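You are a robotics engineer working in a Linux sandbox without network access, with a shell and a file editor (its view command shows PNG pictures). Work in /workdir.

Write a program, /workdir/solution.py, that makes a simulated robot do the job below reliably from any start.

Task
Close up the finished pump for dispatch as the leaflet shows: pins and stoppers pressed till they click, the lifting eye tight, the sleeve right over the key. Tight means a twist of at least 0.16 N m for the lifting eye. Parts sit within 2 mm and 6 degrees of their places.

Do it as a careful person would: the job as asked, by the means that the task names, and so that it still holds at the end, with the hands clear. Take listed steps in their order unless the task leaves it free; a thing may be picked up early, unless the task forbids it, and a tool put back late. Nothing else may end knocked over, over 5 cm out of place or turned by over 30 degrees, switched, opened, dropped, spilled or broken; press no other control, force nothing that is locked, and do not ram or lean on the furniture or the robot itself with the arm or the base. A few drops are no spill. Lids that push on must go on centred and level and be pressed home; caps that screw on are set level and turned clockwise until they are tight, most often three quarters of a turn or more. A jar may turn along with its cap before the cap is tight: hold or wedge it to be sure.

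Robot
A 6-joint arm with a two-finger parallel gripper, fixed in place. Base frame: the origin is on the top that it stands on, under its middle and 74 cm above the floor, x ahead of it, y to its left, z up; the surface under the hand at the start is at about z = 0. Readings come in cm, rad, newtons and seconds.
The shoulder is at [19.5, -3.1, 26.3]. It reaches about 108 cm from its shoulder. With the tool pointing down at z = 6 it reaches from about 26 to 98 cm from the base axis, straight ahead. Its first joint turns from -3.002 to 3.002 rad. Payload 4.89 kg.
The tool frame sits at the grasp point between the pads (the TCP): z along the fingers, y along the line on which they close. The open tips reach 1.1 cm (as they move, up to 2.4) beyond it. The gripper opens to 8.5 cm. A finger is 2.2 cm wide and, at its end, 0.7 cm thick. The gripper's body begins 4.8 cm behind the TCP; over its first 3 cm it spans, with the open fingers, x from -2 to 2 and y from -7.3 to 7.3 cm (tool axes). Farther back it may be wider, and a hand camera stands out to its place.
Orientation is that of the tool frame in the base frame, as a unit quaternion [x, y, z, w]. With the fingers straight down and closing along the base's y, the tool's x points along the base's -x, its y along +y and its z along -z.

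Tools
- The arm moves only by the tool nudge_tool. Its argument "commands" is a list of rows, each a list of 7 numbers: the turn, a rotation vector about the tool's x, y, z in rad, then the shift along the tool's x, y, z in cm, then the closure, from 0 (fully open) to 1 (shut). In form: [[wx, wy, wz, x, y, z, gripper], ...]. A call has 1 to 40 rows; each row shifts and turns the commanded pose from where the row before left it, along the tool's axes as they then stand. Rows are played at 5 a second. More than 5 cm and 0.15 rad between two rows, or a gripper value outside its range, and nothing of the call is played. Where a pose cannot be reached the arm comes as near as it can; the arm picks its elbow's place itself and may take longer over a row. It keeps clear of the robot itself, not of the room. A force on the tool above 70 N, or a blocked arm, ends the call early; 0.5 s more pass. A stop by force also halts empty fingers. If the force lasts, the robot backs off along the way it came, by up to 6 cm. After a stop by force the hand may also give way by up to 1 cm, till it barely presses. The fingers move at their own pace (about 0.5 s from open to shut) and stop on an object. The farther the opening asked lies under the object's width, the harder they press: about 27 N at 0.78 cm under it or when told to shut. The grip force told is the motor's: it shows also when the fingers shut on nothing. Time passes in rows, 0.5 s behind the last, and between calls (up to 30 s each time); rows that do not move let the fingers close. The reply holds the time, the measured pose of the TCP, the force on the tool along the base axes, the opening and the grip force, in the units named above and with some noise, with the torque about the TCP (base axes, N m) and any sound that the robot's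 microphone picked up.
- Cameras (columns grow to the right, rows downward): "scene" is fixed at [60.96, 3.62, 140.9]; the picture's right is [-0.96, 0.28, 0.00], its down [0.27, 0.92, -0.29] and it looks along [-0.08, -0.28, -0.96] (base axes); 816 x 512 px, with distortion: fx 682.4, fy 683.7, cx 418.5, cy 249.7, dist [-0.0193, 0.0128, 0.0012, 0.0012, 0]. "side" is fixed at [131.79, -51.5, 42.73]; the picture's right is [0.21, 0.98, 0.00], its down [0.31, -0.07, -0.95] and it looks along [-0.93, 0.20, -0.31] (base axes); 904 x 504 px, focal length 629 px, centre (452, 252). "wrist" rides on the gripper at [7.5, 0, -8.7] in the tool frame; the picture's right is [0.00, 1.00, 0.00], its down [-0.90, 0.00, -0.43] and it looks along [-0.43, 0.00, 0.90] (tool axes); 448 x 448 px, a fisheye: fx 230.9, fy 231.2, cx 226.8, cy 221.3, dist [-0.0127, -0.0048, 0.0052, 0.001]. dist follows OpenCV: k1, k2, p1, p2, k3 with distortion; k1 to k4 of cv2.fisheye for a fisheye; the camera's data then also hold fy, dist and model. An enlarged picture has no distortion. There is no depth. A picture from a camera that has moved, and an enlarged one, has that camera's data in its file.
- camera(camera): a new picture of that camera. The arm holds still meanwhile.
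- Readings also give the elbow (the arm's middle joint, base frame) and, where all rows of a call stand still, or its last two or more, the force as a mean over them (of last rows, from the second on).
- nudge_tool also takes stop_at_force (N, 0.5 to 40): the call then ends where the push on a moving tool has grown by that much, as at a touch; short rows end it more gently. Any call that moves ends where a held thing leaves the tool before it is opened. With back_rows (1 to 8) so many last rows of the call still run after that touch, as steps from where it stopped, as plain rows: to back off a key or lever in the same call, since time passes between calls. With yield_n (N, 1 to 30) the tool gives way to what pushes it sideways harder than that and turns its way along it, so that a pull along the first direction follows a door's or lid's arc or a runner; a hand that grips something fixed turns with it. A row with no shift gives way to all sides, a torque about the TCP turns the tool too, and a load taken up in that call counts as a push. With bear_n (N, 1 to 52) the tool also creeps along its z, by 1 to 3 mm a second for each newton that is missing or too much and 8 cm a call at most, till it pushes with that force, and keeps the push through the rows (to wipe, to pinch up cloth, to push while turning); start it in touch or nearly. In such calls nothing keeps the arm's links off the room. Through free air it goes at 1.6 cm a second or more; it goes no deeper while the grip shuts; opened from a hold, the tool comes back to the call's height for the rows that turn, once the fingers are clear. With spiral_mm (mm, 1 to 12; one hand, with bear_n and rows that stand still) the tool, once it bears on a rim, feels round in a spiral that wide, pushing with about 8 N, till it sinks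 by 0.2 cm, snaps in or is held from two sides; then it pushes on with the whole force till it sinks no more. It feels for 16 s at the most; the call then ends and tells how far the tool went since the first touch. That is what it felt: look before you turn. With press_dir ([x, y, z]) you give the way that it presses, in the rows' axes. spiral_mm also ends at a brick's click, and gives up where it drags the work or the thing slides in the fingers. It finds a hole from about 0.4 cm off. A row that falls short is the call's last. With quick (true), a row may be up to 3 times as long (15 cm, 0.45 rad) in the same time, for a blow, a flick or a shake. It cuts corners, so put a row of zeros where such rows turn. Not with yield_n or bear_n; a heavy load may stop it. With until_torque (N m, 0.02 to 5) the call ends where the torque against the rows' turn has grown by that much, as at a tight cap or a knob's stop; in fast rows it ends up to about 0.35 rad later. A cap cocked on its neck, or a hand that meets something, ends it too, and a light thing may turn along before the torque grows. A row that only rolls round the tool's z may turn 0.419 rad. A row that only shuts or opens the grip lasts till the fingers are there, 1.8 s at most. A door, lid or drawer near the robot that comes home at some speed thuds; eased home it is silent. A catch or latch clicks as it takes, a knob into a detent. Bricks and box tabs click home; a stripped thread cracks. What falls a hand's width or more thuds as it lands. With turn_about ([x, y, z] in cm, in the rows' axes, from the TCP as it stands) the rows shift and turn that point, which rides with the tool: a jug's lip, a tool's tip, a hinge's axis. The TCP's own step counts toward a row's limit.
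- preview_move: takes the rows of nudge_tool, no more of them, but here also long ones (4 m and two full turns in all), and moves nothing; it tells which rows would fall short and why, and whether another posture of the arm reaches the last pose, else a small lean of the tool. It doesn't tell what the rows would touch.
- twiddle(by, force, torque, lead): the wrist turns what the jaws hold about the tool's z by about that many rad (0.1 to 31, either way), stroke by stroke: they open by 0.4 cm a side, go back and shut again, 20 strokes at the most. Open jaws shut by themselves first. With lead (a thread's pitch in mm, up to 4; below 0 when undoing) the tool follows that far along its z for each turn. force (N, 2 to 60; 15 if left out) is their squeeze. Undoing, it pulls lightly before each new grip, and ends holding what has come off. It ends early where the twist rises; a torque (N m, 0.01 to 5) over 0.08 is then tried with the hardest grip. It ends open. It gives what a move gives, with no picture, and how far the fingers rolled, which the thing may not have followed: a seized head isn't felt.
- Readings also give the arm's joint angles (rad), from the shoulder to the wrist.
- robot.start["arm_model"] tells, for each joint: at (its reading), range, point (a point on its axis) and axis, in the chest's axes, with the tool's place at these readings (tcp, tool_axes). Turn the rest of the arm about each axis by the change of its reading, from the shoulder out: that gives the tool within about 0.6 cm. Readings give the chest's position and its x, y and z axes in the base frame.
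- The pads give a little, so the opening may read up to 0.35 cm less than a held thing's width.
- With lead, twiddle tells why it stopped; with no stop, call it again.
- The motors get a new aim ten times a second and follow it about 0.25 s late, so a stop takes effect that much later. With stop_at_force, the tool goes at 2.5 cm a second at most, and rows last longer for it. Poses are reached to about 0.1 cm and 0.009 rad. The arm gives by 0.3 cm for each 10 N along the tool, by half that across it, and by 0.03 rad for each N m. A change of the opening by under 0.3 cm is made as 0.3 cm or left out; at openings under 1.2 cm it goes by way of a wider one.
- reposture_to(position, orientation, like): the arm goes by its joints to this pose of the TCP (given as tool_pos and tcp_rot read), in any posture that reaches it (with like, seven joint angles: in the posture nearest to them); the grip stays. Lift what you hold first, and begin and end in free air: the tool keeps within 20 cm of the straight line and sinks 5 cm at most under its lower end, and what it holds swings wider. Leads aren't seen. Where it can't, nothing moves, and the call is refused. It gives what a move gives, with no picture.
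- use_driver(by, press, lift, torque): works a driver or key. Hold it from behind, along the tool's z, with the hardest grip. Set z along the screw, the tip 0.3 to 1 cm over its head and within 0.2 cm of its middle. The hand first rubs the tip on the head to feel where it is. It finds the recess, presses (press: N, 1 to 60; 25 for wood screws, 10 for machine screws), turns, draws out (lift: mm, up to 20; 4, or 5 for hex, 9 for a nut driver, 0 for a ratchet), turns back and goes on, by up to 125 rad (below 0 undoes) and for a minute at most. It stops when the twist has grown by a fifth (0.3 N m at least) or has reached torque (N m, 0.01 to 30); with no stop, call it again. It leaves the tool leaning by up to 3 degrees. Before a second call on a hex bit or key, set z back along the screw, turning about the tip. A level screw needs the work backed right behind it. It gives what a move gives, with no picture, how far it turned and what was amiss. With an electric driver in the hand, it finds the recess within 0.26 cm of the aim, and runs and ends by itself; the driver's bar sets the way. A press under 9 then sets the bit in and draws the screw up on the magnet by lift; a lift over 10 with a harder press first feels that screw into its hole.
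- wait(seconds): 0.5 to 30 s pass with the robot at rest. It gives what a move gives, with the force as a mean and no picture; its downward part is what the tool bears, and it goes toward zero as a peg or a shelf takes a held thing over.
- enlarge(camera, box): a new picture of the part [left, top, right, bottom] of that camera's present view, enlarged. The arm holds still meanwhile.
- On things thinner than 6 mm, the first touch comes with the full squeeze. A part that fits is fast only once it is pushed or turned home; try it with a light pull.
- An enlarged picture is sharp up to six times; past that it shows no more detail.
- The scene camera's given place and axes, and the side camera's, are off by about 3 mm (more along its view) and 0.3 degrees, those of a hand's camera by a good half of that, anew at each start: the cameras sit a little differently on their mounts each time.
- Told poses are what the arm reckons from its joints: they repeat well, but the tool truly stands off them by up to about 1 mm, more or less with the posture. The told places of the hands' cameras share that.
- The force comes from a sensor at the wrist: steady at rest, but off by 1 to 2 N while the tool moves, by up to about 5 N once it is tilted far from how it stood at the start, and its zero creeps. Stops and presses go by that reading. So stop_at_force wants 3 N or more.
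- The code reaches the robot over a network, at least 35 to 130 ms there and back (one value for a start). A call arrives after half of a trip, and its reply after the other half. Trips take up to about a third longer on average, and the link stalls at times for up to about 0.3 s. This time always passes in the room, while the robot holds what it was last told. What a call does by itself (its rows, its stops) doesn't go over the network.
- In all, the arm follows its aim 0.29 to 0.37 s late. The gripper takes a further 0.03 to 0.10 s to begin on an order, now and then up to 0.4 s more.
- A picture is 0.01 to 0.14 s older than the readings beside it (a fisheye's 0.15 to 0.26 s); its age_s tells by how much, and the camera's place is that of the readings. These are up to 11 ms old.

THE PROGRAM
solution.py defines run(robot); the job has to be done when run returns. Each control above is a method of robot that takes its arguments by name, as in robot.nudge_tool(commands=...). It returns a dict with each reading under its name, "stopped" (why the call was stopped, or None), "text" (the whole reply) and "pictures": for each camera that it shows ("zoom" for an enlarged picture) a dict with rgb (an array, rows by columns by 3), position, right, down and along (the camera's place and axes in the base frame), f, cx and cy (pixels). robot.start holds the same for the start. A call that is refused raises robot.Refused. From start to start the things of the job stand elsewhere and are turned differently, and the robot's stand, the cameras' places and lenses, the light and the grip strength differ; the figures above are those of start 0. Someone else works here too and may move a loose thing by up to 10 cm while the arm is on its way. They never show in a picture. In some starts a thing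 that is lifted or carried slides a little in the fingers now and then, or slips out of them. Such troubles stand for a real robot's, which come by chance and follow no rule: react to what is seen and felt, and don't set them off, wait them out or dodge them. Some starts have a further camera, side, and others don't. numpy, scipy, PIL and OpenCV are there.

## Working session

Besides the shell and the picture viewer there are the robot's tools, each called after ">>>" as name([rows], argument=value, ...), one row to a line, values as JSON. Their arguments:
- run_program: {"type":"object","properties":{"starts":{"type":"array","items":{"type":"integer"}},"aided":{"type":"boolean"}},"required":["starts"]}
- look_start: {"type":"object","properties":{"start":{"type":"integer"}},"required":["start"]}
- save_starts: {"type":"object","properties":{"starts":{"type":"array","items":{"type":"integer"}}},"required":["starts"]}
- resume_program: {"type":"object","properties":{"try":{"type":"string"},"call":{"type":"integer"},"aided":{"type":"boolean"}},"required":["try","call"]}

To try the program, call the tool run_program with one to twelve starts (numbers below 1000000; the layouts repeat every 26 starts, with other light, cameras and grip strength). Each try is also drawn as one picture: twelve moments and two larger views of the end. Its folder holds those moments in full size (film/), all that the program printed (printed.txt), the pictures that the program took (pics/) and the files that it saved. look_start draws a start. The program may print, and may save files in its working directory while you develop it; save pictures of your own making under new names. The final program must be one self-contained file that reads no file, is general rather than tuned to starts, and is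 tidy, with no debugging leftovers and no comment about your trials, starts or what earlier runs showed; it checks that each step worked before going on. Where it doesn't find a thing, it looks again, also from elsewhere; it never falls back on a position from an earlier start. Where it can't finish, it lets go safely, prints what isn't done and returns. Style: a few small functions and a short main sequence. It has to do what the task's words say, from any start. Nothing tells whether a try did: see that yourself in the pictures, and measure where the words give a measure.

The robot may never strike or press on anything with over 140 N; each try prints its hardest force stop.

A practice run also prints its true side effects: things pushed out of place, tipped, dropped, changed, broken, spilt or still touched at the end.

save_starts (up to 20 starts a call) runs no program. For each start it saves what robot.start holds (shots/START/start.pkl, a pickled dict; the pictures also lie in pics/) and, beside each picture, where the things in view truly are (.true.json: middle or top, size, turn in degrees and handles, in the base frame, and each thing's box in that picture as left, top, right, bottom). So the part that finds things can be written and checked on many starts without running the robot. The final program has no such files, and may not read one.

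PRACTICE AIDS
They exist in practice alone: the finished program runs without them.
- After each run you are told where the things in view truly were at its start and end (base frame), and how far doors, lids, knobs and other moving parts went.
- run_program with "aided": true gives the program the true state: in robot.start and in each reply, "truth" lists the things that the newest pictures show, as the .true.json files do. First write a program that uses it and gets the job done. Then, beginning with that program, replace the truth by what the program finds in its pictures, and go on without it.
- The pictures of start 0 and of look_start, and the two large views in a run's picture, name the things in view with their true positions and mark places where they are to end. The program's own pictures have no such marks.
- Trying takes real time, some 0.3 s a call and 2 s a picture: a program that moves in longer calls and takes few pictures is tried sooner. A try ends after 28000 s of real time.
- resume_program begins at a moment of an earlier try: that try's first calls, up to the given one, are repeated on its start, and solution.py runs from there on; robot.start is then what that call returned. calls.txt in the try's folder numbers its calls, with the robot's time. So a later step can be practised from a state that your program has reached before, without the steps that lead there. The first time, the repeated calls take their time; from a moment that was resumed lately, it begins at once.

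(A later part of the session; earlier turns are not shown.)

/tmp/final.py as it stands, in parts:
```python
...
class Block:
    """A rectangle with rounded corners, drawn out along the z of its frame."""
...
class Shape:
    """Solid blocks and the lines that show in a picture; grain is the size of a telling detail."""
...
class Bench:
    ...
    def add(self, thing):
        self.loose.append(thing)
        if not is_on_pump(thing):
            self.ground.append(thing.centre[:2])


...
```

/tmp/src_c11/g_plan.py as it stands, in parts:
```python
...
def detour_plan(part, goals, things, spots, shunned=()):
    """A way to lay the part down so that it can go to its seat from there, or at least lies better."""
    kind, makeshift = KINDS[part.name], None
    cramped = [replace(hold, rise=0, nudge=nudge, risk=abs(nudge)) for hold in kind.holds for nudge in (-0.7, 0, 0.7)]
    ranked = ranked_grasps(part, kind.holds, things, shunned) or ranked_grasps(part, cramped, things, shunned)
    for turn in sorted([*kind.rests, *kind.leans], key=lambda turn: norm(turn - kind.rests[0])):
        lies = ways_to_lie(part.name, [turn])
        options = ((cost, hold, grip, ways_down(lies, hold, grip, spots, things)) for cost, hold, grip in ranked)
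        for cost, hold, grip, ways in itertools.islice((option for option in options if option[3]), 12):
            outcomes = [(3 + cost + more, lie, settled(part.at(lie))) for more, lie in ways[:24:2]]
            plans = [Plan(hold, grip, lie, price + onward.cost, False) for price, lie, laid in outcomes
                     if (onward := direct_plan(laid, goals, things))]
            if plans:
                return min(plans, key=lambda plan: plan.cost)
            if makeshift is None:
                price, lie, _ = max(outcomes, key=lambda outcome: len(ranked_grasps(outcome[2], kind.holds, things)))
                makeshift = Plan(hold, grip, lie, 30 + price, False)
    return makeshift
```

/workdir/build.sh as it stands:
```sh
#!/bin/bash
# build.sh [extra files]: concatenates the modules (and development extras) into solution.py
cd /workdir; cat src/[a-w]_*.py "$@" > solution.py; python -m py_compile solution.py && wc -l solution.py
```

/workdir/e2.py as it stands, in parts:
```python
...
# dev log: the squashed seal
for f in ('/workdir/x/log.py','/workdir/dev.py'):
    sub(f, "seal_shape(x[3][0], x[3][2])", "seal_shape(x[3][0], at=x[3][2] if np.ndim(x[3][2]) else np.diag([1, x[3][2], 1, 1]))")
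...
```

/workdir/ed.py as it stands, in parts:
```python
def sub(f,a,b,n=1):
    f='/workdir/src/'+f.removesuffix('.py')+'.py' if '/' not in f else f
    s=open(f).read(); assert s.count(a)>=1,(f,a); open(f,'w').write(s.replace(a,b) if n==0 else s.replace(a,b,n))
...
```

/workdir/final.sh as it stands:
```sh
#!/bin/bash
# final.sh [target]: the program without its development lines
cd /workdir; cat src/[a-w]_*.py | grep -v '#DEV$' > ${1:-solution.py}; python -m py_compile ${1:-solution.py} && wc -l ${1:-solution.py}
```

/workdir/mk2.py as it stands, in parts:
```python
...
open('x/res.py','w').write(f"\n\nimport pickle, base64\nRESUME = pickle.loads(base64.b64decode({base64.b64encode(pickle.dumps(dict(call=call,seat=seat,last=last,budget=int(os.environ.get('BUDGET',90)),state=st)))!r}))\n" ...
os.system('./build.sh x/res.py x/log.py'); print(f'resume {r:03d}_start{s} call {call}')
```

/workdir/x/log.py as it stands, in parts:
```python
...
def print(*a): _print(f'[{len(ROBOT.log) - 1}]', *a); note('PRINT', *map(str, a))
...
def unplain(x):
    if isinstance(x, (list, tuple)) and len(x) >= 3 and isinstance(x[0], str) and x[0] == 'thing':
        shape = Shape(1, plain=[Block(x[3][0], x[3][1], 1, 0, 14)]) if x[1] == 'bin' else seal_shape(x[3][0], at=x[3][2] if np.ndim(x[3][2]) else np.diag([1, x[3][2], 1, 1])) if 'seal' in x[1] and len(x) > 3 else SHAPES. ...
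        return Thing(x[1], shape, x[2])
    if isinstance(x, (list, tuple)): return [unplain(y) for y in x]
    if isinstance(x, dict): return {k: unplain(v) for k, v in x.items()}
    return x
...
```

```bash
cd /workdir && cat src/f_parts.py src/e_arm.py
```

```text
# ---------------------------------------------------------------- how the parts lie and are handled

@dataclass(eq=False)
class Hold:
    """A way to take a part: the point between the pads and the lines along which they may close."""
    height: float                 # of that point, on the part's z
    axes: list
    width: float
    bite: float                   # how far the pads reach down past that point
    soft: bool = False
    risk: float = 0.0             # a cost for taking it so
    firm: bool = True             # false if it only serves to bring the part within better reach
    under: bool = False           # true if the fingers come from the part's underside
    aside: float = 0.0            # how far off the pads' middle the part lies, to spare a neighbour
    nudge: float = 0.0            # how far the fingers shift the part along their line, out of a corner
    rise: float = 3.0             # how far the hand rises as it draws back; 0 under an overhang

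    @property
    def wide(self):
        return self.width + (0.5 if self.soft else 0.9)

    @property
    def shut(self):
        return 0.7 * self.width if self.soft else 0.9 * self.width - 0.8

    @property
    def gripped(self):
        """The opening while the part is held."""
        return self.shut if self.soft else self.width


@dataclass
class Kind:
    cue: callable                 # what gives it away in a picture
    sure: float                   # the least match that counts as a sighting
    rests: list                   # turns in which it can lie on the bench, the handiest first
    fold: int = 1                 # how often it looks the same in a turn about its z
    holds: list = ()
    perches: list = ()            # (holder, place) where it may stand ready
    entry: float = 0.0            # how deep it goes into its seat
    caught: float = 0.0           # within this distance from home it has passed the seat's rim
    astray: tuple = (0, 0)        # how far sideways and outward it may stand and still be brought home
    rim: float = 0.0              # how high the seat's surroundings stand
    short: tuple = (0, 0)         # how far from home it may be let go: least, most
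    push: float = 0.0             # the force with which the fingers set it in
    leans: list = ()              # turns in which it may be let go, to tip over into a handier rest
    tip: float = 180              # degrees by which it can be tipped before its looks repeat


ROUND = 24
UPRIGHT, LYING, UPTURNED = 0 * Y, PI / 2 * Y, PI * Y
ALL_ROUND = list(spins(ROUND)[:, :3, 1])


def slanted(axes, degrees):
    """These axes, raised and lowered toward the part's z."""
    angle = math.radians(degrees)
    return [math.cos(angle) * axis + side * math.sin(angle) * Z for axis in axes for side in (-1, 1)]


def seal_kind(width, perch):
    holds = [Hold(0.25, ALL_ROUND, width, bite, soft=True, risk=risk) for bite, risk in ((0.55, 0), (0.15, 8))]
    return Kind(DARK, 0.7, [UPRIGHT], ROUND, holds, [('rest', (perch, 0, 1.4))],
                entry=0.5, caught=0.5, astray=(2, 0.6), rim=0.5, short=(0.5, 1.15), tip=90)


def cover_kind(spigot, lean):
    holds = [Hold(1.4, ALL_ROUND, 2, 0.65), Hold(-0.4, [Y, -Y], spigot, 0.3, firm=False, under=True)]
    return Kind(RED, 0.65, [UPRIGHT, math.radians(lean) * Y, UPTURNED], 2, holds,
                entry=0.8, caught=0.3, push=8, leans=[PI / 3 * Y])


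KINDS = {                         # in the order of the search: the eye could pass for a seal, a pin for the key
    'rack': Kind(blue_islet, 0.62, [UPRIGHT], tip=0),
    'rest': Kind(blue_islet, 0.45, [UPRIGHT], tip=0),
    'large cover': cover_kind(3.4, 139.4),
    'small cover': cover_kind(2, 128.3),
    'sleeve': Kind(ORANGE, 0.55, [LYING, UPRIGHT], 8,
                   [Hold(3.15, ALL_ROUND[::3], 5, 1), Hold(3.15, [Z, -Z], 6.3, 0.5, firm=False)],
                   entry=5.9, caught=0.5, push=8),
    'stopper': Kind(YELLOW, 0.55, [UPRIGHT, LYING, UPTURNED], ROUND, [Hold(0.8, ALL_ROUND, 1.96, 0.55)],
                    entry=0.8, caught=0.62, astray=(0.3, 0.72), short=(0, 0.45), push=10, leans=[2 * PI / 3 * Y]),
    'eye': Kind(shiny, 0.42, [math.radians(102) * Y], 2,
                [Hold(3.3, [X, -X], 0.88, 1), Hold(2.2, [Y, -Y], 3.8, 0.66),
                 Hold(2.2, slanted([Y, -Y], 25), 3.8, 0.66, firm=False),
                 Hold(-1.4, [Y, -Y], 0.92, 0.9, risk=3, firm=False),
                 Hold(1.4, [Z, -Z, *slanted([Y, -Y], 70)], 5.3, 0.85, risk=6, firm=False)],
                [('rack', (5.7, 0, 2.2))], entry=1.3, caught=1.1, astray=(0.3, 1.4), short=(0.8, 1), push=7),
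    'large seal': seal_kind(4.8, -5.2),
    'small seal': seal_kind(3.4, 1.2),
    'pin': Kind(PALE, 0.5, [LYING, UPTURNED], ROUND,
                [Hold(0.65, ALL_ROUND, 1.4, 0.5), Hold(0.9, ALL_ROUND, 1.4, 0.5, risk=1),
                 Hold(0.6, slanted(ALL_ROUND, 22), 1.6, 0.5, risk=1, firm=False),
                 Hold(-0.2, [Z, -Z, *slanted(ALL_ROUND, 70)], 2.85, 0.5, firm=False)],
                [('rack', (*hole, 2.1)) for hole in RACK_HOLES],
                entry=1.6, caught=0.95, astray=(0.3, 1.05), short=(0, 0.85), push=10, leans=[2 * PI / 3 * Y]),
    'key': Kind(DARK, 0.55, [UPRIGHT, PI / 2 * X], 2, [Hold(0.65, [Y, -Y], 1, 0.32), Hold(0.65, [X, -X], 4, 0.32)],
                [('rest', (6.2, 0, 1.4))], entry=0.45, caught=0.2, rim=0.3, short=(0, 0.15), push=10,
                leans=[PI / 6 * X], tip=90),
}


def resting(name, turn):
    """The pose of a part that lies on the bench, turned so, with its middle over the origin."""
    shape, turned = SHAPES[name], pose(turn=turn)
    middle = apply(turned, shape.centre[None])[0]
    return pose((-middle[0], -middle[1], -apply(turned, shape.corners)[:, 2].min())) @ turned


def ways_to_lie(name, turns):
    return [resting(name, turn) @ spin for turn in turns for spin in spins(KINDS[name].fold if turn.any() else 1)]


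def attitudes(name, tip):
    """Poses about a thing's middle, tipped by this angle, in ways that are some 15 degrees apart."""
    return [swing @ pose(turn=tip * Y) @ spin @ pose(-SHAPES[name].centre)
            for swing in spins(max(1, round(ROUND * math.sin(tip))))
            for spin in spins(ROUND)[:ROUND // KINDS[name].fold]]


def settled(part):
    """The part as it comes to lie when it is let go on the bench, tipping as little as it can."""
    lies = spins(72)[:, None] @ np.array(ways_to_lie(part.name, KINDS[part.name].rests))
    lies = lies.reshape(-1, 4, 4)
    return part.at(pose(part.centre * (1, 1, 0)) @ lies[norm((lies - part.pose)[:, :3, :3], axis=(1, 2)).argmin()])


@dataclass(eq=False)
class Seat:
    """Where a part belongs, in the pump's frame, and in how many turns about z it fits there."""
    name: str
    pose: np.ndarray
    fold: int


SEATS = [
    Seat('large seal', pose((LARGE_PORT, 0, TOP - 0.5)), ROUND),
    Seat('small seal', pose((SMALL_PORT, 0, TOP - 0.5)), ROUND),
    Seat('large cover', pose((LARGE_PORT, 0, TOP)), 2),
    Seat('small cover', pose((SMALL_PORT, 0, TOP)), 2),
    *(Seat('pin', pose((*hole, TOP + 0.5)), ROUND) for hole in PIN_HOLES),
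    *(Seat('stopper', pose((*hole, TOP - 0.1)), ROUND) for hole in STOPPER_HOLES),
    Seat('eye', pose((BOSS, 0, TOP)), ROUND),
    Seat('key', pose((KEYWAY, 0, 7.3)), 2),
    Seat('sleeve', pose((-9.95, 0, 6.2), -PI / 2 * Y), 8),
]


# ---------------------------------------------------------------- working the robot

GIVE = 0.03                       # how far the arm gives for each newton


class Arm:
    """The robot's controls, with its last readings and the corrections for its cameras."""

    def __init__(self, robot):
        self.robot, self.closure, self.clicked = robot, 0.0, False
        self.held = self.hold = None                  # a part in the tool's frame, and how it is held
        self.grasp = pose()                           # the last grasp that was aimed at
        self.first_opening = 0.0                      # as the fingers shut on the part
        self.mount_error, self.scene_error = pose(), pose()
        self.note(robot.start)
        self.aim = self.pose                          # the commanded pose

    def note(self, reply):
        self.pose = pose(reply['tool_pos'], Rotation.from_quat(reply['tcp_rot']).as_rotvec())
        self.force, self.torque = np.array(reply.get('mean force', reply['ft_force'])), np.array(reply['torque'])  #DEV
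        self.opening, self.squeeze = reply['gripper_width'], reply['gripper_force']
        self.stopped, self.text = reply.get('stopped'), reply.get('text', '')
        self.clicked |= 'snap' in self.text or 'click' in self.text
        for line in self.text.split('\n'):  #DEV
            if line.startswith('heard') and 'snap' not in line or 'left the tool' in line: note('HEARD', line[:90])  #DEV

    def is_holding(self):
        if self.held is None:
            return False
        if not self.hold.soft:
            return abs(self.opening - self.hold.width) < 0.22 + 0.06 * self.hold.width
        for _ in range(3):                            # a ring's push is faint, and may be missed once
            if 0.35 < self.squeeze < 15:
                return True
            self.send([np.zeros(6)])
        return False

    def send(self, rows, **options):
        commands = [[*map(float, row), self.closure] for row in rows]
        self.note(self.robot.nudge_tool(commands=commands, **options))

    def play(self, tools, step=4.6, **options):
        """Goes through these poses; returns whether it got through them all."""
        rows, here = [], frame(self.aim[:3, 0], self.aim[:3, 2], self.pose[:3, 3])
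        for tool in tools:
            turn, shift = turn_between(here, tool), tool[:3, 3] - here[:3, 3]
            count = max(1, math.ceil(max(norm(turn) / 0.145, norm(shift) / step)))
            rows += [[*turn / count, *shift @ (here @ pose(turn=turn * i / count))[:3, :3] / count]
                     for i in range(count)]
            self.aim = here = tool
        for first in range(0, len(rows), 39):
            self.send([*rows[first:first + 39], np.zeros(6)], **options)
            if self.stopped or 'out of reach' in self.text:
                self.aim = self.pose
                return False
        return True

    def move(self, *tools):
        if not self.play(tools):
            raise Setback(f'the arm was stopped: {self.stopped or "out of reach"}')

    def settle(self, tool):
        """Goes to this pose, and corrects once if it is missed."""
        self.move(tool)
        if norm(tool[:3, 3] - self.pose[:3, 3]) > 0.04:
            self.move(tool)

    def way_to(self, goal, things):
        return route(self.pose, goal, hand_balls(self.opening, self.held), things)

    def travel(self, goal, things):
        self.move(*self.way_to(goal, things))

    def feel(self, goal, force, step=0.1):
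        """Goes straight on until the push has grown by force; returns how far it is from the goal."""
        way = unit(goal[:3, 3] - self.pose[:3, 3])
        self.play([goal], step, stop_at_force=force)
        return (goal[:3, 3] - self.pose[:3, 3]) @ way

    def bear(self, way, force, rows, **options):
        """Keeps pushing in this direction for so many rows."""
        self.send(np.zeros((rows, 6)), bear_n=force, press_dir=(way @ self.pose[:3, :3]).tolist(), **options)
        self.aim = self.pose

    def grip(self, opening):
        self.closure = float(np.clip(1 - opening / 8.5, 0, 1))
        self.send([np.zeros(6)])

    def enlarge(self, camera, middle, half_height):
        size = np.array(self.robot.start['pictures'][camera]['rgb'].shape[1::-1])
        half = size / 2 * np.clip(2 * half_height / size[1], 1 / 6, 1)
        middle = np.clip(middle, half, size - half)
        box = [*map(float, middle - half), *map(float, middle + half)]
        shot = self.robot.enlarge(camera=camera, box=box)['pictures']['zoom']
        return shot, frame(shot['right'], shot['along'], shot['position'])

    def scene_picture(self, place=np.zeros(3), reach=1000):
        """A picture from the scene camera of what lies within reach of place."""
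        lens = self.robot.start['pictures']['scene']
        whole = Picture(lens, self.scene_error @ frame(lens['right'], lens['along'], lens['position']))
        shot, told = self.enlarge('scene', whole.project(place), reach * whole.pixels_per_cm(place))
        return Picture(shot, self.scene_error @ told)

    def hand_picture(self, place, reach):
        """A picture from the hand's camera of what lies within reach of place."""
        lens = self.robot.start['pictures']['wrist']
        way = apply(inv(self.pose @ HAND_CAMERA), place[None])[0]
        middle = (lens['cx'], lens['cy']) + lens['f'] * unit(way[:2]) * math.acos(unit(way)[2])
        shot, told = self.enlarge('wrist', middle, lens['f'] * min(0.8, math.atan(reach / norm(way))))
        return Picture(shot, told @ self.mount_error, [fingers(self.pose, self.opening)])
```

```bash
cd /workdir && export OPENBLAS_NUM_THREADS=1 && cat t54.py; python - <<'E'
from ed import *
sub('src/g_plan.py',"for more, lie in ways[:24:2]]","for more, lie in ways[:20]]")
E
cat ed.py; time python t53.py
```

```text
from t53 import *
import dev
b=state(35,108,12); P=inv(b.pump.pose); eye=[t for t in b.loose if t.name=='eye'][0]; things=b.things(but=eye)
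goals=b.pump.pose@SEATS[12].pose@spins(24)
ranked=ranked_grasps(eye,KINDS['eye'].holds,things); lies=ways_to_lie('eye',KINDS['eye'].rests)
for xy in [(-22,8),(-14,10),(-22,-4),(4,10),(24,16),(22,12),(20,0),(16,12),(10,-12),(16,-12),(20,-10),(-14,-8),(0,-10)]:
    spot=apply(b.pump.pose,np.array([[*xy,0.]]))[0]*(1,1,0)
    room=distances(things,spot+0.3*Z,10)-eye.shape.radius
    res=[]
    for cost,hold,grip in ranked[:2]:
        for more,lie in ways_down(lies,hold,grip,[spot],things):
            on=direct_plan(settled(eye.at(lie)),goals,things)
            res.append((round(more,1),round(on.cost,1) if on else None))
    print(xy,round(norm((spot-SHOULDER)[:2])),'room',room.round(1),'inset',b.inset([spot]).round(1),str(res).replace('np.float64',''))
def sub(f,a,b,n=1):
    f='/workdir/src/'+f.removesuffix('.py')+'.py' if '/' not in f else f
    s=open(f).read(); assert s.count(a)>=1,(f,a); open(f,'w').write(s.replace(a,b) if n==0 else s.replace(a,b,n))
def between(f,a,b,new):
    f='/workdir/src/'+f.removesuffix('.py')+'.py' if '/' not in f else f
    s=open(f).read(); i=s.index(a); j=s.index(b,i+1) if b else len(s); open(f,'w').write(s[:i]+new+s[j:])
108 eye [[40. -6.  1.]] spots [[-22.0, 8.0], [-14.0, 10.0], [-22.0, -4.0], [4.0, 10.0]] [79, 71, 78, 54] plan 18.6 5.3 [-21.  -3.   1.] [ 0.98  0.   -0.21] [45. 45.]
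    [(np.float64(7.7), 5.3), (np.float64(8.1), 5.3), (np.float64(8.4), 5.3), (np.float64(8.9), 5.3), (np.float64(9.7), 5.3), (np.float64(11.1), 5.3), (np.float64(11.7), 5.3), (np.float64(11.8), 5.3)]
82 eye [[40. -6.  1.]] spots [[-22.0, 8.0], [-14.0, 10.0], [-22.0, -4.0], [-0.0, 10.0]] [79, 71, 78, 58] plan 18.0 5.3 [-21.  -3.   1.] [ 0.98  0.   -0.21] [45. 45.]
    [(np.float64(7.7), 5.3), (np.float64(8.3), 5.3), (np.float64(8.7), 5.3), (np.float64(9.1), 5.3), (np.float64(9.8), 5.3), (np.float64(11.0), 5.3)]
103 eye [[46.  2.  1.]] spots [[6.0, 16.0], [-4.0, 16.0], [16.0, 16.0], [-32.0, 18.0]] [69, 60, 78, 40] plan 11.1 3.8 [-3. 16.  1.] [-0.49 -0.85 -0.21] [53. 53.]
    [(np.float64(1.5), 3.8), (np.float64(1.6), 3.8), (np.float64(6.8), 5.3)]
104 eye [[ 43. -15.   1.]] spots [[-16.0, 10.0], [4.0, 12.0], [-24.0, 6.0], [-20.0, -8.0]] [73, 54, 80, 76] plan 8.5 3.8 [-20.  -7.   1.] [ 0.49  0.85 -0.21] [45. 45.]
    [(np.float64(2.1), 3.8), (np.float64(3.1), 3.8), (np.float64(3.7), 3.8), (np.float64(5.9), 3.8), (np.float64(8.5), 0.92), (np.float64(9.5), 0.92), (np.float64(9.8), 5.3), (np.float64(9.9), 5.3), (np.float64(13.0), 5.3), (np.float64(13.0), 5.3), (np.float64(13.1), 5.3), (np.float64(13.4), 5.3)]
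98 eye [[35. -4.  1.]] spots [[-14.0, 14.0], [-0.0, 14.0], [20.0, 14.0], [10.0, 14.0]] [72, 59, 42, 50] plan 11.5 0.92 [ 1. 14.  1.] [ 0.98  0.   -0.21] [45. 45.]
    [(np.float64(5.7), 0.92), (np.float64(6.0), 0.92), (np.float64(6.1), 0.92), (np.float64(6.2), 0.92), (np.float64(6.2), 0.92), (np.float64(6.2), 0.92), (np.float64(7.1), 5.3), (np.float64(7.2), 5.3), (np.float64(7.4), 5.3), (np.float64(7.8), 5.3), (np.float64(8.2), 5.3), (np.float64(8.4), 5.3)]
99 eye [[ 37. -12.   4.]] spots [[-14.0, 12.0], [2.0, 12.0], [10.0, 14.0], [20.0, 12.0]] [72, 56, 49, 39] plan 1.6 3.8 [ 1. -0. 13.] [-0. -0.  1.] [38. 38.]
    [(np.float64(0.7), 3.8), (np.float64(0.8), 3.8), (np.float64(0.9), 3.8), (np.float64(0.9), 3.8), (np.float64(1.0), 3.8), (np.float64(1.0), 3.8), (np.float64(1.1), 3.8), (np.float64(1.2), 3.8), (np.float64(1.7), 3.8), (np.float64(4.2), 0.88)]
90 eye [[ 34. -10.   4.]] spots [[-12.0, 16.0], [2.0, 14.0], [-24.0, -4.0], [26.0, 16.0]] [71, 57, 78, 38] plan 1.6 3.8 [ 1.  0. 13.] [ 0. -0.  1.] [38. 38.]
    [(np.float64(0.7), 3.8), (np.float64(0.8), 3.8), (np.float64(0.9), 3.8), (np.float64(1.0), 3.8), (np.float64(1.1), 3.8), (np.float64(1.1), 3.8), (np.float64(1.4), 3.8), (np.float64(2.0), 3.8), (np.float64(3.7), 3.8), (np.float64(4.5), 0.88), (np.float64(5.1), 0.88)]
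real	0m47.056s
user	0m46.598s
sys	0m0.262s
```

```bash
cd /workdir && export OPENBLAS_NUM_THREADS=1 && python - <<'E'
from ed import *
sub('x/log.py',"shape = Shape(1, plain=[Block(x[3][0], x[3][1], 1, 0, 14)]) if x[1] == 'bin' else","shape = Shape(1, plain=[Block(75, 20, 0, -5, 14)]) if x[1] == 'rear' else Shape(1, plain=[Block(x[3][0], x[3][1], 1, 0, 14)]) if x[1] == 'bin' else")
E
cat dev.py | head -60; ./final.sh /tmp/final.py; awk 'length>120' /tmp/final.py; python -m pyflakes /tmp/final.py 2>&1 | head
```

```text
"""offline helpers: loads the program's modules into one namespace"""
import glob,pickle,json,sys,time
_src=''.join(open(f).read() for f in sorted(glob.glob('/workdir/src/[a-w]_*.py')))
open('/tmp/prog.py','w').write(_src)
exec(compile(_src,'/tmp/prog.py','exec'))
from tools import load,truth,sheet
np.set_printoptions(precision=3,suppress=True,linewidth=170)
def campose(s): return frame(s['right'],s['along'],s['position'])
def undist(s):
    s=dict(s)
    if 'dist' in s:
        K=np.array([[s['f'],0,s['cx']-.5],[0,s['fy'],s['cy']-.5],[0,0,1]]); K2=K.copy(); K2[1,1]=s['f']
        s['rgb']=cv2.undistort(s['rgb'],K,np.array(s['dist']),None,K2)
    return s
def pic(s,mount=np.eye(4)): return Picture(undist(s),campose(s)@mount)
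def draw(p,things,screens=(),k=1,box=None):
    im=cv2.resize(p.rgb.astype(np.uint8),None,fx=k,fy=k,interpolation=cv2.INTER_CUBIC)
    for t in things:
        for m in p.project(outline([t],p,[s for s in screens if s is not t]).mean(1)):
            if np.all(np.abs(m)<5000): cv2.circle(im,tuple(int(v) for v in np.round((m*k-0.5)*16)),12,(0,255,0),-1,cv2.LINE_AA,4)
    if box is not None:
        c=(p.project(things[0].centre)*k).astype(int); im=cv2.getRectSubPix(im,(box,box),(float(c[0]),float(c[1])))
    return im
def label(im,t):
    im=np.ascontiguousarray(im); cv2.putText(im,str(t),(4,14),0,0.45,(255,0,255),1); return im
def thing(n,T): return Thing(n,SHAPES[n],T)
def xyyaw(T): return np.r_[T[:3,3],math.degrees(math.atan2(T[1,0],T[0,0]))]
def oldlog(r): return pickle.load(open(glob.glob(f'/workdir/runs/{int(r):03d}_*/log.pkl')[0],'rb'))
def getlog(r,s):
    d=f'/workdir/runs/{int(r):03d}_start{s}'; L,N=pickle.load(open(d+'/log.pkl','rb'))
    files=iter(sorted(glob.glob(d+'/pics/*_zoom.png'),key=lambda f:int(f.split('/')[-1].split('_')[0])))
    for i,e in enumerate(L):
        for k,p in e[2]['pictures'].items(): p['path']=next(files,None) if k=='zoom' else f'{d}/pics/000_{k}.png'
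    return L,N
def shot_of(entry,key='zoom'):
    s=dict(entry[2]['pictures'][key]); s['rgb']=cv2.imdecode(s.pop('png'),1) if 'png' in s else cv2.imread(s['path'])[...,::-1].copy(); return s
def tpose(r): return pose(r['tool_pos'],Rotation.from_quat(r['tcp_rot']).as_rotvec())
def unplain(x):
    if isinstance(x, (list, tuple)) and len(x) >= 3 and isinstance(x[0], str) and x[0] == 'thing':
        shape = Shape(1, plain=[Block(x[3][0], x[3][1], 1, 0, 14)]) if x[1] == 'bin' else seal_shape(x[3][0], at=x[3][2] if np.ndim(x[3][2]) else np.diag([1, x[3][2], 1, 1])) if 'seal' in x[1] and len(x) > 3 else SHAPES.get(x[1])
        return Thing(x[1], shape, x[2])
    if isinstance(x, (list, tuple)): return [unplain(y) for y in x]
    if isinstance(x, dict): return {k: unplain(v) for k, v in x.items()}
    return x
def note(*a,**k): pass
1927 /tmp/final.py
python3.13: No module named pyflakes
```

```bash
cd /workdir && cat src/a_geometry.py src/b_models.py src/d_body.py
```

```text
"""Closes up the pump as its leaflet shows: seals, covers, pins, stoppers, eye, key and sleeve.

Things are found by fitting their outlines to pictures.  Grasps and paths are chosen against a
model of the bench and of the arm, and each part is set in by feel and then looked at.
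Lengths are in cm, angles in rad and forces in N.  A pose is a 4 x 4 matrix.
"""
import itertools
import math
from contextlib import suppress
from dataclasses import dataclass, field, replace

import cv2
import numpy as np
from numpy.linalg import inv, norm
from scipy.optimize import least_squares
from scipy.sparse.csgraph import shortest_path
from scipy.spatial.transform import Rotation

X, Y, Z = np.eye(3)
PI = math.pi


class Setback(Exception):
    """A step did not work; the message tells how."""


# ---------------------------------------------------------------- geometry

def pose(place=(0, 0, 0), turn=(0, 0, 0)):
    result = np.eye(4)
    result[:3, :3] = cv2.Rodrigues(np.array(turn, float))[0]
    result[:3, 3] = place
    return result


def frame(x, z, place):
    """The pose at place with these x and z axes."""
    return np.vstack([np.column_stack([x, np.cross(z, x), z, place]), [0, 0, 0, 1]])


def spins(count):
    """So many poses, evenly turned about z."""
    return np.array([pose(turn=2 * PI * i / count * Z) for i in range(count)])


def apply(poses, points):
    return points @ poses[..., :3, :3].swapaxes(-1, -2) + poses[..., None, :3, 3]


def unit(vectors):
    return vectors / (norm(vectors, axis=-1, keepdims=True) + 1e-12)


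def turn_between(a, b):
    """The rotation vector from pose a to pose b, in a's axes."""
    return Rotation.from_matrix(a[:3, :3].T @ b[:3, :3]).as_rotvec()


def grid(reach, step):
    """Level offsets within a disc."""
    ticks = step * np.arange(-(reach // step), reach // step + 1)
    return np.array([(x, y, 0) for x in ticks for y in ticks if math.hypot(x, y) <= reach])


def loop(half_x, half_y, corner, z):
    """A closed line round a rectangle with rounded corners."""
    angles = np.arange(4)[:, None] * PI / 2 + np.linspace(0, PI / 2, 13)
    x = np.array([[1], [-1], [-1], [1]]) * (half_x - corner) + corner * np.cos(angles)
    y = np.array([[1], [1], [-1], [-1]]) * (half_y - corner) + corner * np.sin(angles)
    points = np.column_stack([x.ravel(), y.ravel(), np.full(x.size, z)])
    return np.vstack([points, points[:1]])


def circle(radius, z, x=0.0, y=0.0):
    return loop(radius, radius, radius, z) + (x, y, 0)


@dataclass
class Block:
    """A rectangle with rounded corners, drawn out along the z of its frame."""
    half_x: float
    half_y: float
    corner: float
    bottom: float
    top: float
    at: np.ndarray = field(default_factory=pose)
    bore: float = 0.0
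    bevel: float = 0.0

    def distance(self, points):
        local = apply(inv(self.at), points)
        x = abs(local[:, 0]) - self.half_x + self.corner
        y = abs(local[:, 1]) - self.half_y + self.corner
        across = np.hypot(x.clip(0), y.clip(0)) + np.maximum(x, y).clip(None, 0) - self.corner
        if self.bore:
            across = np.maximum(across, self.bore - np.hypot(local[:, 0], local[:, 1]))
        along = np.maximum(self.bottom - local[:, 2], local[:, 2] - self.top)
        return np.hypot(across.clip(0), along.clip(0)) + np.maximum(across, along).clip(None, 0)

    def lines(self):
        """The block's rims, and its upright edges as tubes: (points, tube radius) for each."""
        a, b, r, cut = self.half_x, self.half_y, self.corner, self.bevel
        rims = [loop(a, b, r, self.bottom + cut), loop(a, b, r, self.top - cut)]
        if cut:
            rims += [loop(a - cut, b - cut, max(r - cut, 0), z) for z in (self.bottom, self.top)]
        if self.bore:
            rims += [circle(self.bore, z) for z in (self.bottom + cut, self.top - cut)]
        corners = sorted({(i * (a - r), j * (b - r)) for i in (-1, 1) for j in (-1, 1)})
        tubes = [np.array([(x, y, self.bottom + cut), (x, y, self.top - cut)]) for x, y in corners]
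        return [(apply(self.at, p), 0) for p in rims] + [(apply(self.at, p), r) for p in tubes]


def rod(radius, bottom, top, **more):
    return Block(radius, radius, radius, bottom, top, **more)


class Shape:
    """Solid blocks and the lines that show in a picture; grain is the size of a telling detail."""

    def __init__(self, grain, drawn=(), plain=(), lines=(), tubes=()):
        self.grain, self.blocks = grain, [*drawn, *plain]
        corners = np.vstack([points for block in self.blocks for points, _ in block.lines()])
        self.centre = (corners.min(0) + corners.max(0)) / 2
        self.radius = norm(corners - self.centre, axis=1).max()
        self.corners = corners
        cores = [b.at[:3] @ (0, 0, (b.bottom + b.top) / 2, 1) for b in self.blocks if not b.bore]
        self.cores = np.reshape(cores, (-1, 3))
        self.skin = corners[np.unique(corners // (self.radius / 3), axis=0, return_index=True)[1]]
        strokes = [line for block in drawn for line in block.lines()]
        strokes += [(np.array(line, float), 0) for line in lines] + list(tubes)
        self.marks = np.vstack([np.empty((0, 7)), *(self.marks_along(*s) for s in strokes)])

    def marks_along(self, points, radius):
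        """Evenly spaced rows of place, direction and signed tube radius along a line."""
        run = np.r_[0, np.cumsum(norm(np.diff(points, axis=0), axis=1))]
        count = max(1, round(run[-1] / min(0.35, 1.5 * self.grain)))
        stops = (np.arange(count) + 0.5) * run[-1] / count
        before, after = (np.column_stack([np.interp(stops + step, run, c) for c in points.T])
                         for step in (-0.04, 0.04))
        marks = np.hstack([(before + after) / 2, unit(after - before)])
        return np.vstack([np.c_[marks, np.full(count, r)] for r in sorted({radius, -radius})])


@dataclass(eq=False)
class Thing:
    """A shape at a pose."""
    name: str
    shape: Shape
    pose: np.ndarray

    @property
    def centre(self):
        return apply(self.pose, self.shape.centre[None])[0]

    def at(self, new_pose):
        return Thing(self.name, self.shape, new_pose)


def distances(things, points, limit):
    """How far each point is from the nearest thing, up to limit; negative inside."""
    flat = points.reshape(-1, 3)
    result = np.full(len(flat), float(limit))
    low, high = flat.min(0, initial=np.inf), flat.max(0, initial=-np.inf)
    for thing in things:
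        centre, reach = thing.centre, thing.shape.radius + limit
        if norm(centre - centre.clip(low, high)) < reach:
            near = np.flatnonzero(((flat - centre) ** 2).sum(1) < reach ** 2)
            local = (flat[near] - thing.pose[:3, 3]) @ thing.pose[:3, :3]
            for block in thing.shape.blocks:
                result[near] = np.minimum(result[near], block.distance(local))
    return result.reshape(points.shape[:-1])


def first_hit(start, end, things):
    """Where the line from start to end first meets one of the things; its end if it meets none."""
    points = np.linspace(start, end, 200)
    return points[[*np.flatnonzero(distances(things, points, 1) < 0), -1][0]]


# ---------------------------------------------------------------- the things of the job
# A part's frame lies in the face on which it is seated, with z pointing out of its seat.

TOP = 13.2                                            # the pump's upper faces
KEYWAY, SMALL_PORT, BOSS, LARGE_PORT, VENTS = -13.25, -4.85, 0.75, 7.15, 13.55    # along its x
LARGE_HOLES = [(x, y) for x in (-1.8, 1.8) for y in (-3.5, 3.5)]
SMALL_HOLES = [(0, -2.9), (0, 2.9)]
PIN_HOLES = ([(LARGE_PORT + x, y) for x, y in LARGE_HOLES]
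             + [(SMALL_PORT + x, y) for x, y in SMALL_HOLES])
STOPPER_HOLES = [(VENTS, -2.1), (VENTS, 2.1)]
RACK_HOLES = [(x, y) for x in (-5.7, -1.9, 1.9) for y in (-2, 2)]
AXLE = pose(6.2 * Z, PI / 2 * Y)                      # z runs along the shaft
EYE_RING = pose(2.2 * Z, PI / 2 * Y)
BOARD = pose(-9.65 * Y, math.radians(62) * X)         # the leaflet's leaning face


def pump_shape():
    large, small, boss, vents = (pose(x * X) for x in (LARGE_PORT, SMALL_PORT, BOSS, VENTS))
    discs = [(2, -10.92), (3.98, -9.85), (5.78, -9.37), (5.78, -8.35)]
    return Shape(
        0.35,
        drawn=[rod(1.5, -15.82, -10.9, at=AXLE, bevel=0.1)],
        plain=[rod(1.95, -10.9, -9.9, at=AXLE), rod(3.9, -9.9, -9.3, at=AXLE),
               rod(5.75, -9.35, -8.3, at=AXLE), rod(5.3, -8.3, 15.8, at=AXLE),
               Block(2.95, 4.74, 0.8, 7, TOP, large, bore=2.5), rod(1.52, 9, TOP, at=boss),
               Block(2.35, 4.04, 0.8, 7, TOP, small, bore=1.8),
               Block(1.35, 3.55, 0.8, 9, TOP - 0.1, vents),
               *(Block(1.5, 5.9, 0, 0, 2, pose(x * X)) for x in (-6.5, 11))],
        lines=[apply(large, loop(2.95, 4.74, 0.8, TOP)), apply(small, loop(2.35, 4.04, 0.8, TOP)),
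               apply(vents, loop(1.35, 3.55, 0.8, TOP - 0.1)), loop(2.05, 0.55, 0, 7.6) + KEYWAY * X,
               circle(2.5, TOP, LARGE_PORT), circle(1.78, TOP - 0.5, LARGE_PORT),
               circle(1.8, TOP, SMALL_PORT), circle(1.08, TOP - 0.5, SMALL_PORT),
               circle(1.52, TOP, BOSS), circle(0.49, TOP, BOSS),
               *(circle(0.44, TOP, *hole) for hole in PIN_HOLES),
               *(circle(0.68, TOP - 0.1, *hole) for hole in STOPPER_HOLES),
               *(apply(AXLE, circle(*disc)) for disc in discs)])


def leaflet_shape():
    rows = [[(-20, v, 0), (20, v, 0)] for v in (1, 14.2, 27.3)]
    columns = [[(u, 1, 0), (u, 27.3, 0)] for u in range(-20, 21, 8)]
    board = Block(21, 15, 0, -12, 0, BOARD @ pose(15 * Y))
    behind = Block(21, 15, 0, -5, 26, pose(20 * Y))   # its props, and room that the hand has no use for
    return Shape(0.45, plain=[board, behind], lines=[apply(BOARD, np.array(line)) for line in rows + columns])


def seal_shape(radius, **more):
    return Shape(0.1, [rod(radius, 0.05, 0.42, bore=radius - 0.55, **more)])


def cover_shape(half_x, half_y, spigot, holes):
    return Shape(0.15, [Block(half_x, half_y, 0.8, 0, 0.5, bevel=0.07), rod(1, 0.35, 2.1, bevel=0.15)],
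                 [rod(spigot, -0.8, 0)],
                 [circle(spigot - 0.1, -0.8), *(circle(0.43, z, *hole) for hole in holes for z in (0, 0.43))],
                 [(np.outer([-0.7, 0], Z), spigot)])


def plug_shape(head, high, shank, long, cut):
    """A head on a shank, each given by its radius and length, and cut back at its free end."""
    return Shape(0.08, [rod(head, 0, high - cut)],
                 [rod(head - cut, 0, high), rod(shank, cut - long, 0), rod(shank - cut, -long, 0)],
                 [circle(head - cut, high), circle(shank - cut, -long)],
                 [(np.outer([cut - long, 0], Z), shank)])


def eye_shape():
    """Its ring looks the same whichever way the shank points, and so is only dotted."""
    dots = apply(EYE_RING @ spins(18), np.array([(1.45, -0.05, 0), (1.45, 0.05, 0)]))
    return Shape(0.1, [rod(0.46, -1.25, 0), rod(1.2, 0, 0.3)],
                 [rod(1.8, -0.3, 0.3, at=EYE_RING, bore=1.15), rod(0.98, 0.3, 0.5), rod(0.75, 0.3, 0.7)],
                 [circle(0.75, 0.7)], [(dot, 0.43) for dot in dots])


def sleeve_shape():
    blocks, corners = [], spins(16)[np.arange(1, 18, 2) % 16, :3, 0] / math.cos(PI / 8)
    lines = [circle(2.2, 0), *([2.5 * corner + 0.1 * Z, 2.5 * corner + 6.2 * Z] for corner in corners[:8])]
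    for flat, cut in ((2.5, 0.1), (2.4, 0)):          # the body, and its ends within their bevels
        blocks += [Block(flat, flat * math.tan(PI / 8), 0, cut, 6.3 - cut, at) for at in spins(8)[:4]]
        lines += [flat * corners + z * Z for z in (cut, 6.3 - cut)]
    return Shape(0.15, plain=blocks, lines=lines)


MOUTH = Shape(0.15, plain=[rod(2.2, 0, 0.1)], lines=[circle(2.2, 0)])       # the sleeve's open end
SHAPES = {
    'pump': pump_shape(),
    'leaflet': leaflet_shape(),
    'rest': Shape(0.2, [Block(8.5, 3, 0.2, 0, 0.35), Block(0.75, 2.7, 0, 0, 1.35, pose(-5.2 * X)),
                        Block(0.7, 2, 0, 0, 1.35, pose(1.2 * X)),
                        Block(1.4, 0.45, 0, 0, 1.35, pose(6.2 * X))]),
    'rack': Shape(0.2, [Block(7.7, 3.8, 0.2, 0, 2.1)],
                  lines=[circle(0.44, 2.1, *hole) for hole in [*RACK_HOLES, (5.7, 0)]]),
    'large seal': seal_shape(2.4),
    'small seal': seal_shape(1.7),
    'large cover': cover_shape(2.8, 4.6, 1.7, LARGE_HOLES),
    'small cover': cover_shape(2.2, 3.9, 1.0, SMALL_HOLES),
    'pin': plug_shape(0.7, 1.2, 0.375, 1.6, 0.14),
    'stopper': plug_shape(0.98, 1.4, 0.64, 0.8, 0.1),
    'eye': eye_shape(),
    'key': Shape(0.1, [Block(2, 0.5, 0.2, 0, 0.9, bevel=0.05)]),
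    'sleeve': sleeve_shape(),
}


# ---------------------------------------------------------------- the robot's body

SHOULDER = np.array([6.0, 0.0, 26.3])
UPPER_ARM, FOREARM, SIDESTEP, WRIST, HAND = 42.5, 39.2, 13.4, 10.0, 24.2
JOINT_RANGE = np.array([[-2.9, -1.6, 0.16, -1.1, 0.35, -3.0], [2.9, 1.9, 2.76, 4.7, 2.79, 3.0]])
BRUSH = 0.35                      # how far a finger may nudge a neighbour aside, if it must
HAND_CAMERA = frame(Y, unit(np.array([-0.43, 0, 0.903])), (7.5, 0, -8.7))
STAND = Thing('stand', Shape(1, plain=[Block(14.5, 17.7, 0, 6, 10.7, pose((0.75, -4.5, 0))),
                                       rod(11.5, 0, 10), rod(3, 10, 120, at=pose((-10, -16.5, 0)))]),
              pose())


def links(angles):
    """For rows of joint angles: tool poses, the arm's left, and its elbow, knuckle and wrist."""
    q = angles.T[:, :, None]
    out = np.cos(q[0]) * X + np.sin(q[0]) * Y
    left = np.cross(Z, out)

    def lean(angle):
        return np.sin(angle) * out + np.cos(angle) * Z

    elbow = SHOULDER + UPPER_ARM * lean(q[1])
    knuckle = elbow + FOREARM * lean(q[1] + q[2])
    pitch = q[1] + q[2] - q[3]
    ahead = lean(pitch + PI / 2)
    wrist = knuckle + SIDESTEP * left + WRIST * ahead
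    z = np.cos(q[4]) * left - np.sin(q[4]) * lean(pitch)
    x = -np.cos(q[5]) * ahead - np.sin(q[5]) * np.cross(z, ahead)
    tool = np.tile(np.eye(4), (len(z), 1, 1))
    tool[:, :3] = np.stack([x, np.cross(z, x), z, wrist + HAND * z], 2)
    return tool, left, elbow, knuckle, wrist


@np.errstate(invalid='ignore')
def joints(tool):
    """Joint angles for tool poses, in the posture with the elbow up; NaN where out of reach."""
    tool = np.reshape(tool, (-1, 4, 4))
    x, z = tool[:, :3, 0], tool[:, :3, 2]
    wrist = tool[:, :3, 3] - HAND * z - SHOULDER
    base = np.arctan2(wrist[:, 1], wrist[:, 0]) - np.arcsin(SIDESTEP / norm(wrist[:, :2], axis=1))
    out = np.outer(np.cos(base), X) + np.outer(np.sin(base), Y)
    pitch = np.arctan2(-(z * out).sum(1), -z[:, 2])
    ahead = np.cos(pitch)[:, None] * out - np.outer(np.sin(pitch), Z)
    knuckle = wrist - WRIST * ahead
    far, high = (knuckle * out).sum(1), knuckle[:, 2]
    elbow = np.arccos((far ** 2 + high ** 2 - UPPER_ARM ** 2 - FOREARM ** 2) / (2 * UPPER_ARM * FOREARM))
    shoulder = np.arctan2(far, high) - np.angle(UPPER_ARM + FOREARM * np.exp(1j * elbow))
    sway = np.arccos((z * np.cross(Z, out)).sum(1))
    roll = np.arctan2(-(x * np.cross(z, ahead)).sum(1), -(x * ahead).sum(1))
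    return np.column_stack([base, shoulder, elbow, shoulder + elbow - pitch, sway, roll])


def tip_reach(opening):
    """How far the fingertips reach beyond the tool point."""
    return 1.1 + 5.71 * (math.sqrt(1 - (opening / 11.42 - 0.1028) ** 2) - 0.7668)


def hand_balls(opening, held=None):
    """Balls (x, y, z, radius) that cover the hand, and what it holds, in the tool's frame."""
    tip, shut, inner = tip_reach(max(opening - 1, 0)), 1 - opening / 8.5, opening / 2
    knuckle = np.array([6.2 - 0.7 * shut ** 2, 2.35 * shut - 8.75])
    finger = [(x * (0.8 if y > 1 else 1.1), inner + y, tip - back, 0) for x in (-1, -0.33, 0.33, 1)
              for y, back in ((0, 0), (0.7, 0), (1.35, 0.4), (0, 1), (0.6, 0.8), (1.35, 1.3), (0, 2), (1.35, 2.3))]
    finger += [(x, *yz, 1.0) for x in (-0.6, 0.6)
               for yz in np.linspace((inner + 2.5, tip - 5.1), knuckle, 4)]
    finger += [(x, *yz, 0.9) for x in (-1.2, 1.2)
               for yz in np.linspace((inner + 0.8, tip - 4.4), (1.5, -7.7), 3)]
    finger += [(0, 2, -6.8, 2.2), (-4.2, 0.5, -8.6, 1.9), (-4.2, 0.5, -11, 1.9)]
    body = [(8.2, 0, -9.5, 2.4), (5.5, 0, -11, 2), *((0, 0, -back, 4.4) for back in range(11, 29, 3))]
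    load = [(*point, 0.2) for point in apply(held.pose, held.shape.skin)] if held else []
    return np.array([*finger, *(np.array(finger) * (1, -1, 1, 1)), *body, *load])


def fingers(tool, opening):
    """The two fingers and the palm as a thing that hides what is behind it."""
    tip = tip_reach(opening)
    blocks = [Block(half_x, thick, 0, -12, tip - back, pose(side * (opening / 2 + thick) * Y))
              for half_x, thick, back in ((1.2, 0.7, -0.05), (2, 1.6, 3.5)) for side in (-1, 1)]
    return Thing('fingers', Shape(1, plain=[*blocks, Block(2, 7.3, 0, -20, -4.8)]), tool)


def rod_distances(points, start, end):
    """From points (pose, ball, 3) to one line for each pose."""
    way, offsets = (end - start)[:, None], points - np.reshape(start, (-1, 1, 3))
    share = ((offsets * way).sum(2) / (way ** 2).sum(2)).clip(0, 1)
    return norm(offsets - share[..., None] * way, axis=2)


def gaps(angles, hand, things):
    """For each row of joint angles, each ball's gap to the things, to the bench and to the arm."""
    tool, left, elbow, knuckle, wrist = links(angles)
    bend, side = knuckle + SIDESTEP * left, 13.8 * left
    outer = np.concatenate([np.linspace(knuckle - left, bend + left, 5, axis=1),
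                            np.linspace(bend, wrist, 3, axis=1)[:, 1:]], 1)
    inner = np.concatenate([np.linspace(elbow, knuckle, 9, axis=1)[:, :-1],
                            np.linspace(elbow, SHOULDER + 0 * side, 7, axis=1)[:, :-2] + side[:, None]], 1)
    balls = np.concatenate([apply(tool, hand[:, :3]), outer, inner], 1)
    radii = np.r_[hand[:, 3], [5] * 7, [6] * 13]
    bulky = np.flatnonzero(radii[:-13] > 0.5)
    to_arm = [rod_distances(balls[:, bulky], start, end) - radius for start, end, radius in (
        (SHOULDER - 16 * Z, SHOULDER + 0 * side, 10.5), (SHOULDER, SHOULDER + 1.09 * side, 10.5),
        (SHOULDER + side, elbow + side, 7.5))]
    to_forearm = rod_distances(balls[:, bulky], elbow, knuckle) - 6 + 99 * (bulky >= len(hand))
    housings = 1.8 * (np.arange(len(radii)) >= len(hand))
    return (distances(things, balls, 10) - radii - housings, balls[..., 2] - radii,
            np.min([*to_arm, to_forearm], 0) - radii[bulky])


def crowding(tools, hand, things):
    """For each tool pose, how awkward it is for the arm; infinite where it can't be taken."""
    angles = joints(tools)
    spare = np.minimum(angles - JOINT_RANGE[0], JOINT_RANGE[1] - angles)
    fit = np.flatnonzero((spare > 0).all(1))
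    cost = np.full(len(angles), np.inf)
    if len(fit):
        to_things, to_bench, to_arm = gaps(angles[fit], hand, things)
        bulk = np.r_[hand[:, 3].clip(0, 1), np.ones(to_things.shape[1] - len(hand))]
        nearest = np.minimum(to_things, to_bench)
        clear = (nearest > -BRUSH * (bulk == 0)).all(1) & (to_arm.min(1) > 0)
        cost[fit] = np.where(clear, 0, np.inf) + (
            np.exp(-to_things.clip(0) / 0.35) @ bulk ** 0.5 + np.exp(-to_bench.clip(0) / 0.35) @ bulk
            + 20 * (0.08 - nearest.min(1)).clip(0) + 4 * (1.2 - to_things[:, len(hand):].min(1)).clip(0)
            + 3 * np.exp(-to_arm.min(1).clip(0) / 1.5) + np.exp(-spare[fit] / 0.12).sum(1))
    return cost.reshape(np.shape(tools)[:-2])


# ---------------------------------------------------------------- paths

def raised(tool, up, back=0.0):
    return pose(up * Z) @ tool @ pose(-back * Z)


def sweep(start, end):
    """Joint angles from start to end, about a row of commands apart."""
    tools = links(np.linspace(start, end, 9))[0]
    steps = [max(norm(b[:3, 3] - a[:3, 3]) / 4.4, norm(turn_between(a, b)) / 0.135)
             for a, b in zip(tools, tools[1:])]
    return np.linspace(start, end, math.ceil(8 * max(steps)) + 2)


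def stopovers(start, goal):
    """Joint angles through which a path may lead: above and behind its ends, and high up."""
    ends = joints([start, goal])
    between = links(np.linspace(*ends, 5))[0]
    tools = [raised(tool, up, back) for tool in (start, goal)
             for up, back in ((4, 0), (0, 6), (9, 0), (9, 9), (16, 0), (0, 16), (28, 0))]
    tools += [raised(tool, up) for tool in between[1:4] for up in (7, 14, 24)]
    aloft = [(q[0], shoulder, 1.65 - shoulder, 1.65, PI / 2, q[5])
             for q in np.linspace(*ends, 3) for shoulder in (0.0, 0.3)]
    angles = np.vstack([joints(tools), aloft])
    return np.vstack([ends, angles[((angles > JOINT_RANGE[0]) & (angles < JOINT_RANGE[1])).all(1)]])


def clear_order(nodes, hand, things, needed):
    """The shortest chain of joint angles from the first node to the second that keeps these gaps."""
    lengths = 0.1 + norm((nodes[:, None] - nodes) * (1.3, 1.5, 1, 0.6, 0.6, 0.3), axis=2)
    checked = set()
    while (before := shortest_path(lengths, indices=0, return_predecessors=True)[1])[1] >= 0:
        order = [1]
        while order[0]:
            order.insert(0, before[order[0]])
        unchecked = set(zip(order, order[1:])) - checked
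        if not unchecked:
            return nodes[order]
        for a, b in unchecked:
            angles = np.linspace(nodes[a], nodes[b], 2 * len(sweep(nodes[a], nodes[b])))
            if all(gap.min() > least for gap, least in zip(gaps(angles, hand, things), needed)):
                checked.add((a, b))
            else:
                lengths[a, b] = lengths[b, a] = 0
    return None


def route(start, goal, hand, things):
    """Tool poses that lead from start to goal clear of everything."""
    nodes = stopovers(start, goal)
    if np.isnan(nodes).any():
        raise Setback('a place is out of reach')
    spare = np.column_stack([gap.min(1) for gap in gaps(nodes, hand, things)])
    for wanted in ((1.6, 5, 2), (0.6, 1, 0.5)):       # gaps to things, to the bench and to the arm
        needed = np.minimum(wanted, spare[:2].min(0) - 0.15)
        chain = clear_order(nodes[(spare > needed).all(1)], hand, things, needed)
        if chain is not None:
            return [tool for a, b in zip(chain, chain[1:]) for tool in links(sweep(a, b))[0]]
    raise Setback('there is no clear way')
```

```bash
cd /workdir && export OPENBLAS_NUM_THREADS=1 && python - <<'E'
from ed import *
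sub('/workdir/dev.py',"shape = Shape(1, plain=[Block(x[3][0], x[3][1], 1, 0, 14)]) if x[1] == 'bin' else","shape = Shape(1, plain=[Block(75, 20, 0, -5, 14)]) if x[1] == 'rear' else Shape(1, plain=[Block(x[3][0], x[3][1], 1, 0, 14)]) if x[1] == 'bin' else")
E
cat > un.py <<'E'
import ast,re,sys
s=open(sys.argv[1]).read(); t=ast.parse(s)
names=set()
for n in ast.walk(t):
    if isinstance(n,(ast.FunctionDef,ast.ClassDef)): names.add(n.name)
    if isinstance(n,ast.Name) and isinstance(n.ctx,ast.Store): names.add(n.id)
    if isinstance(n,ast.Attribute) and isinstance(n.ctx,ast.Store): names.add(n.attr)
    if isinstance(n,ast.alias): names.add(n.asname or n.name)
    if isinstance(n,ast.arg): names.add(n.arg)
print('once:',[n for n in names if len(re.findall(r'\b'+n+r'\b',s))<2])
loads={n.id for n in ast.walk(t) if isinstance(n,ast.Name) and isinstance(n.ctx,ast.Load)}
import builtins
print('undefined:',[n for n in loads if n not in names and not hasattr(builtins,n)])
for f in ast.walk(t):
    if isinstance(f,ast.FunctionDef):
        st={n.id for n in ast.walk(f) if isinstance(n,ast.Name) and isinstance(n.ctx,ast.Store)}|{a.arg for a in f.args.args}
        ld={n.id for n in ast.walk(f) if isinstance(n,ast.Name) and isinstance(n.ctx,ast.Load)}
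        if st-ld-{'_','self'}: print('unused in',f.name,st-ld-{'_','self'})
E
python un.py /tmp/final.py; ./build.sh x/log.py
```

```text
once: []
undefined: ['trouble']
unused in detailed {'scale'}
unused in cue {'scale'}
2021 solution.py
```

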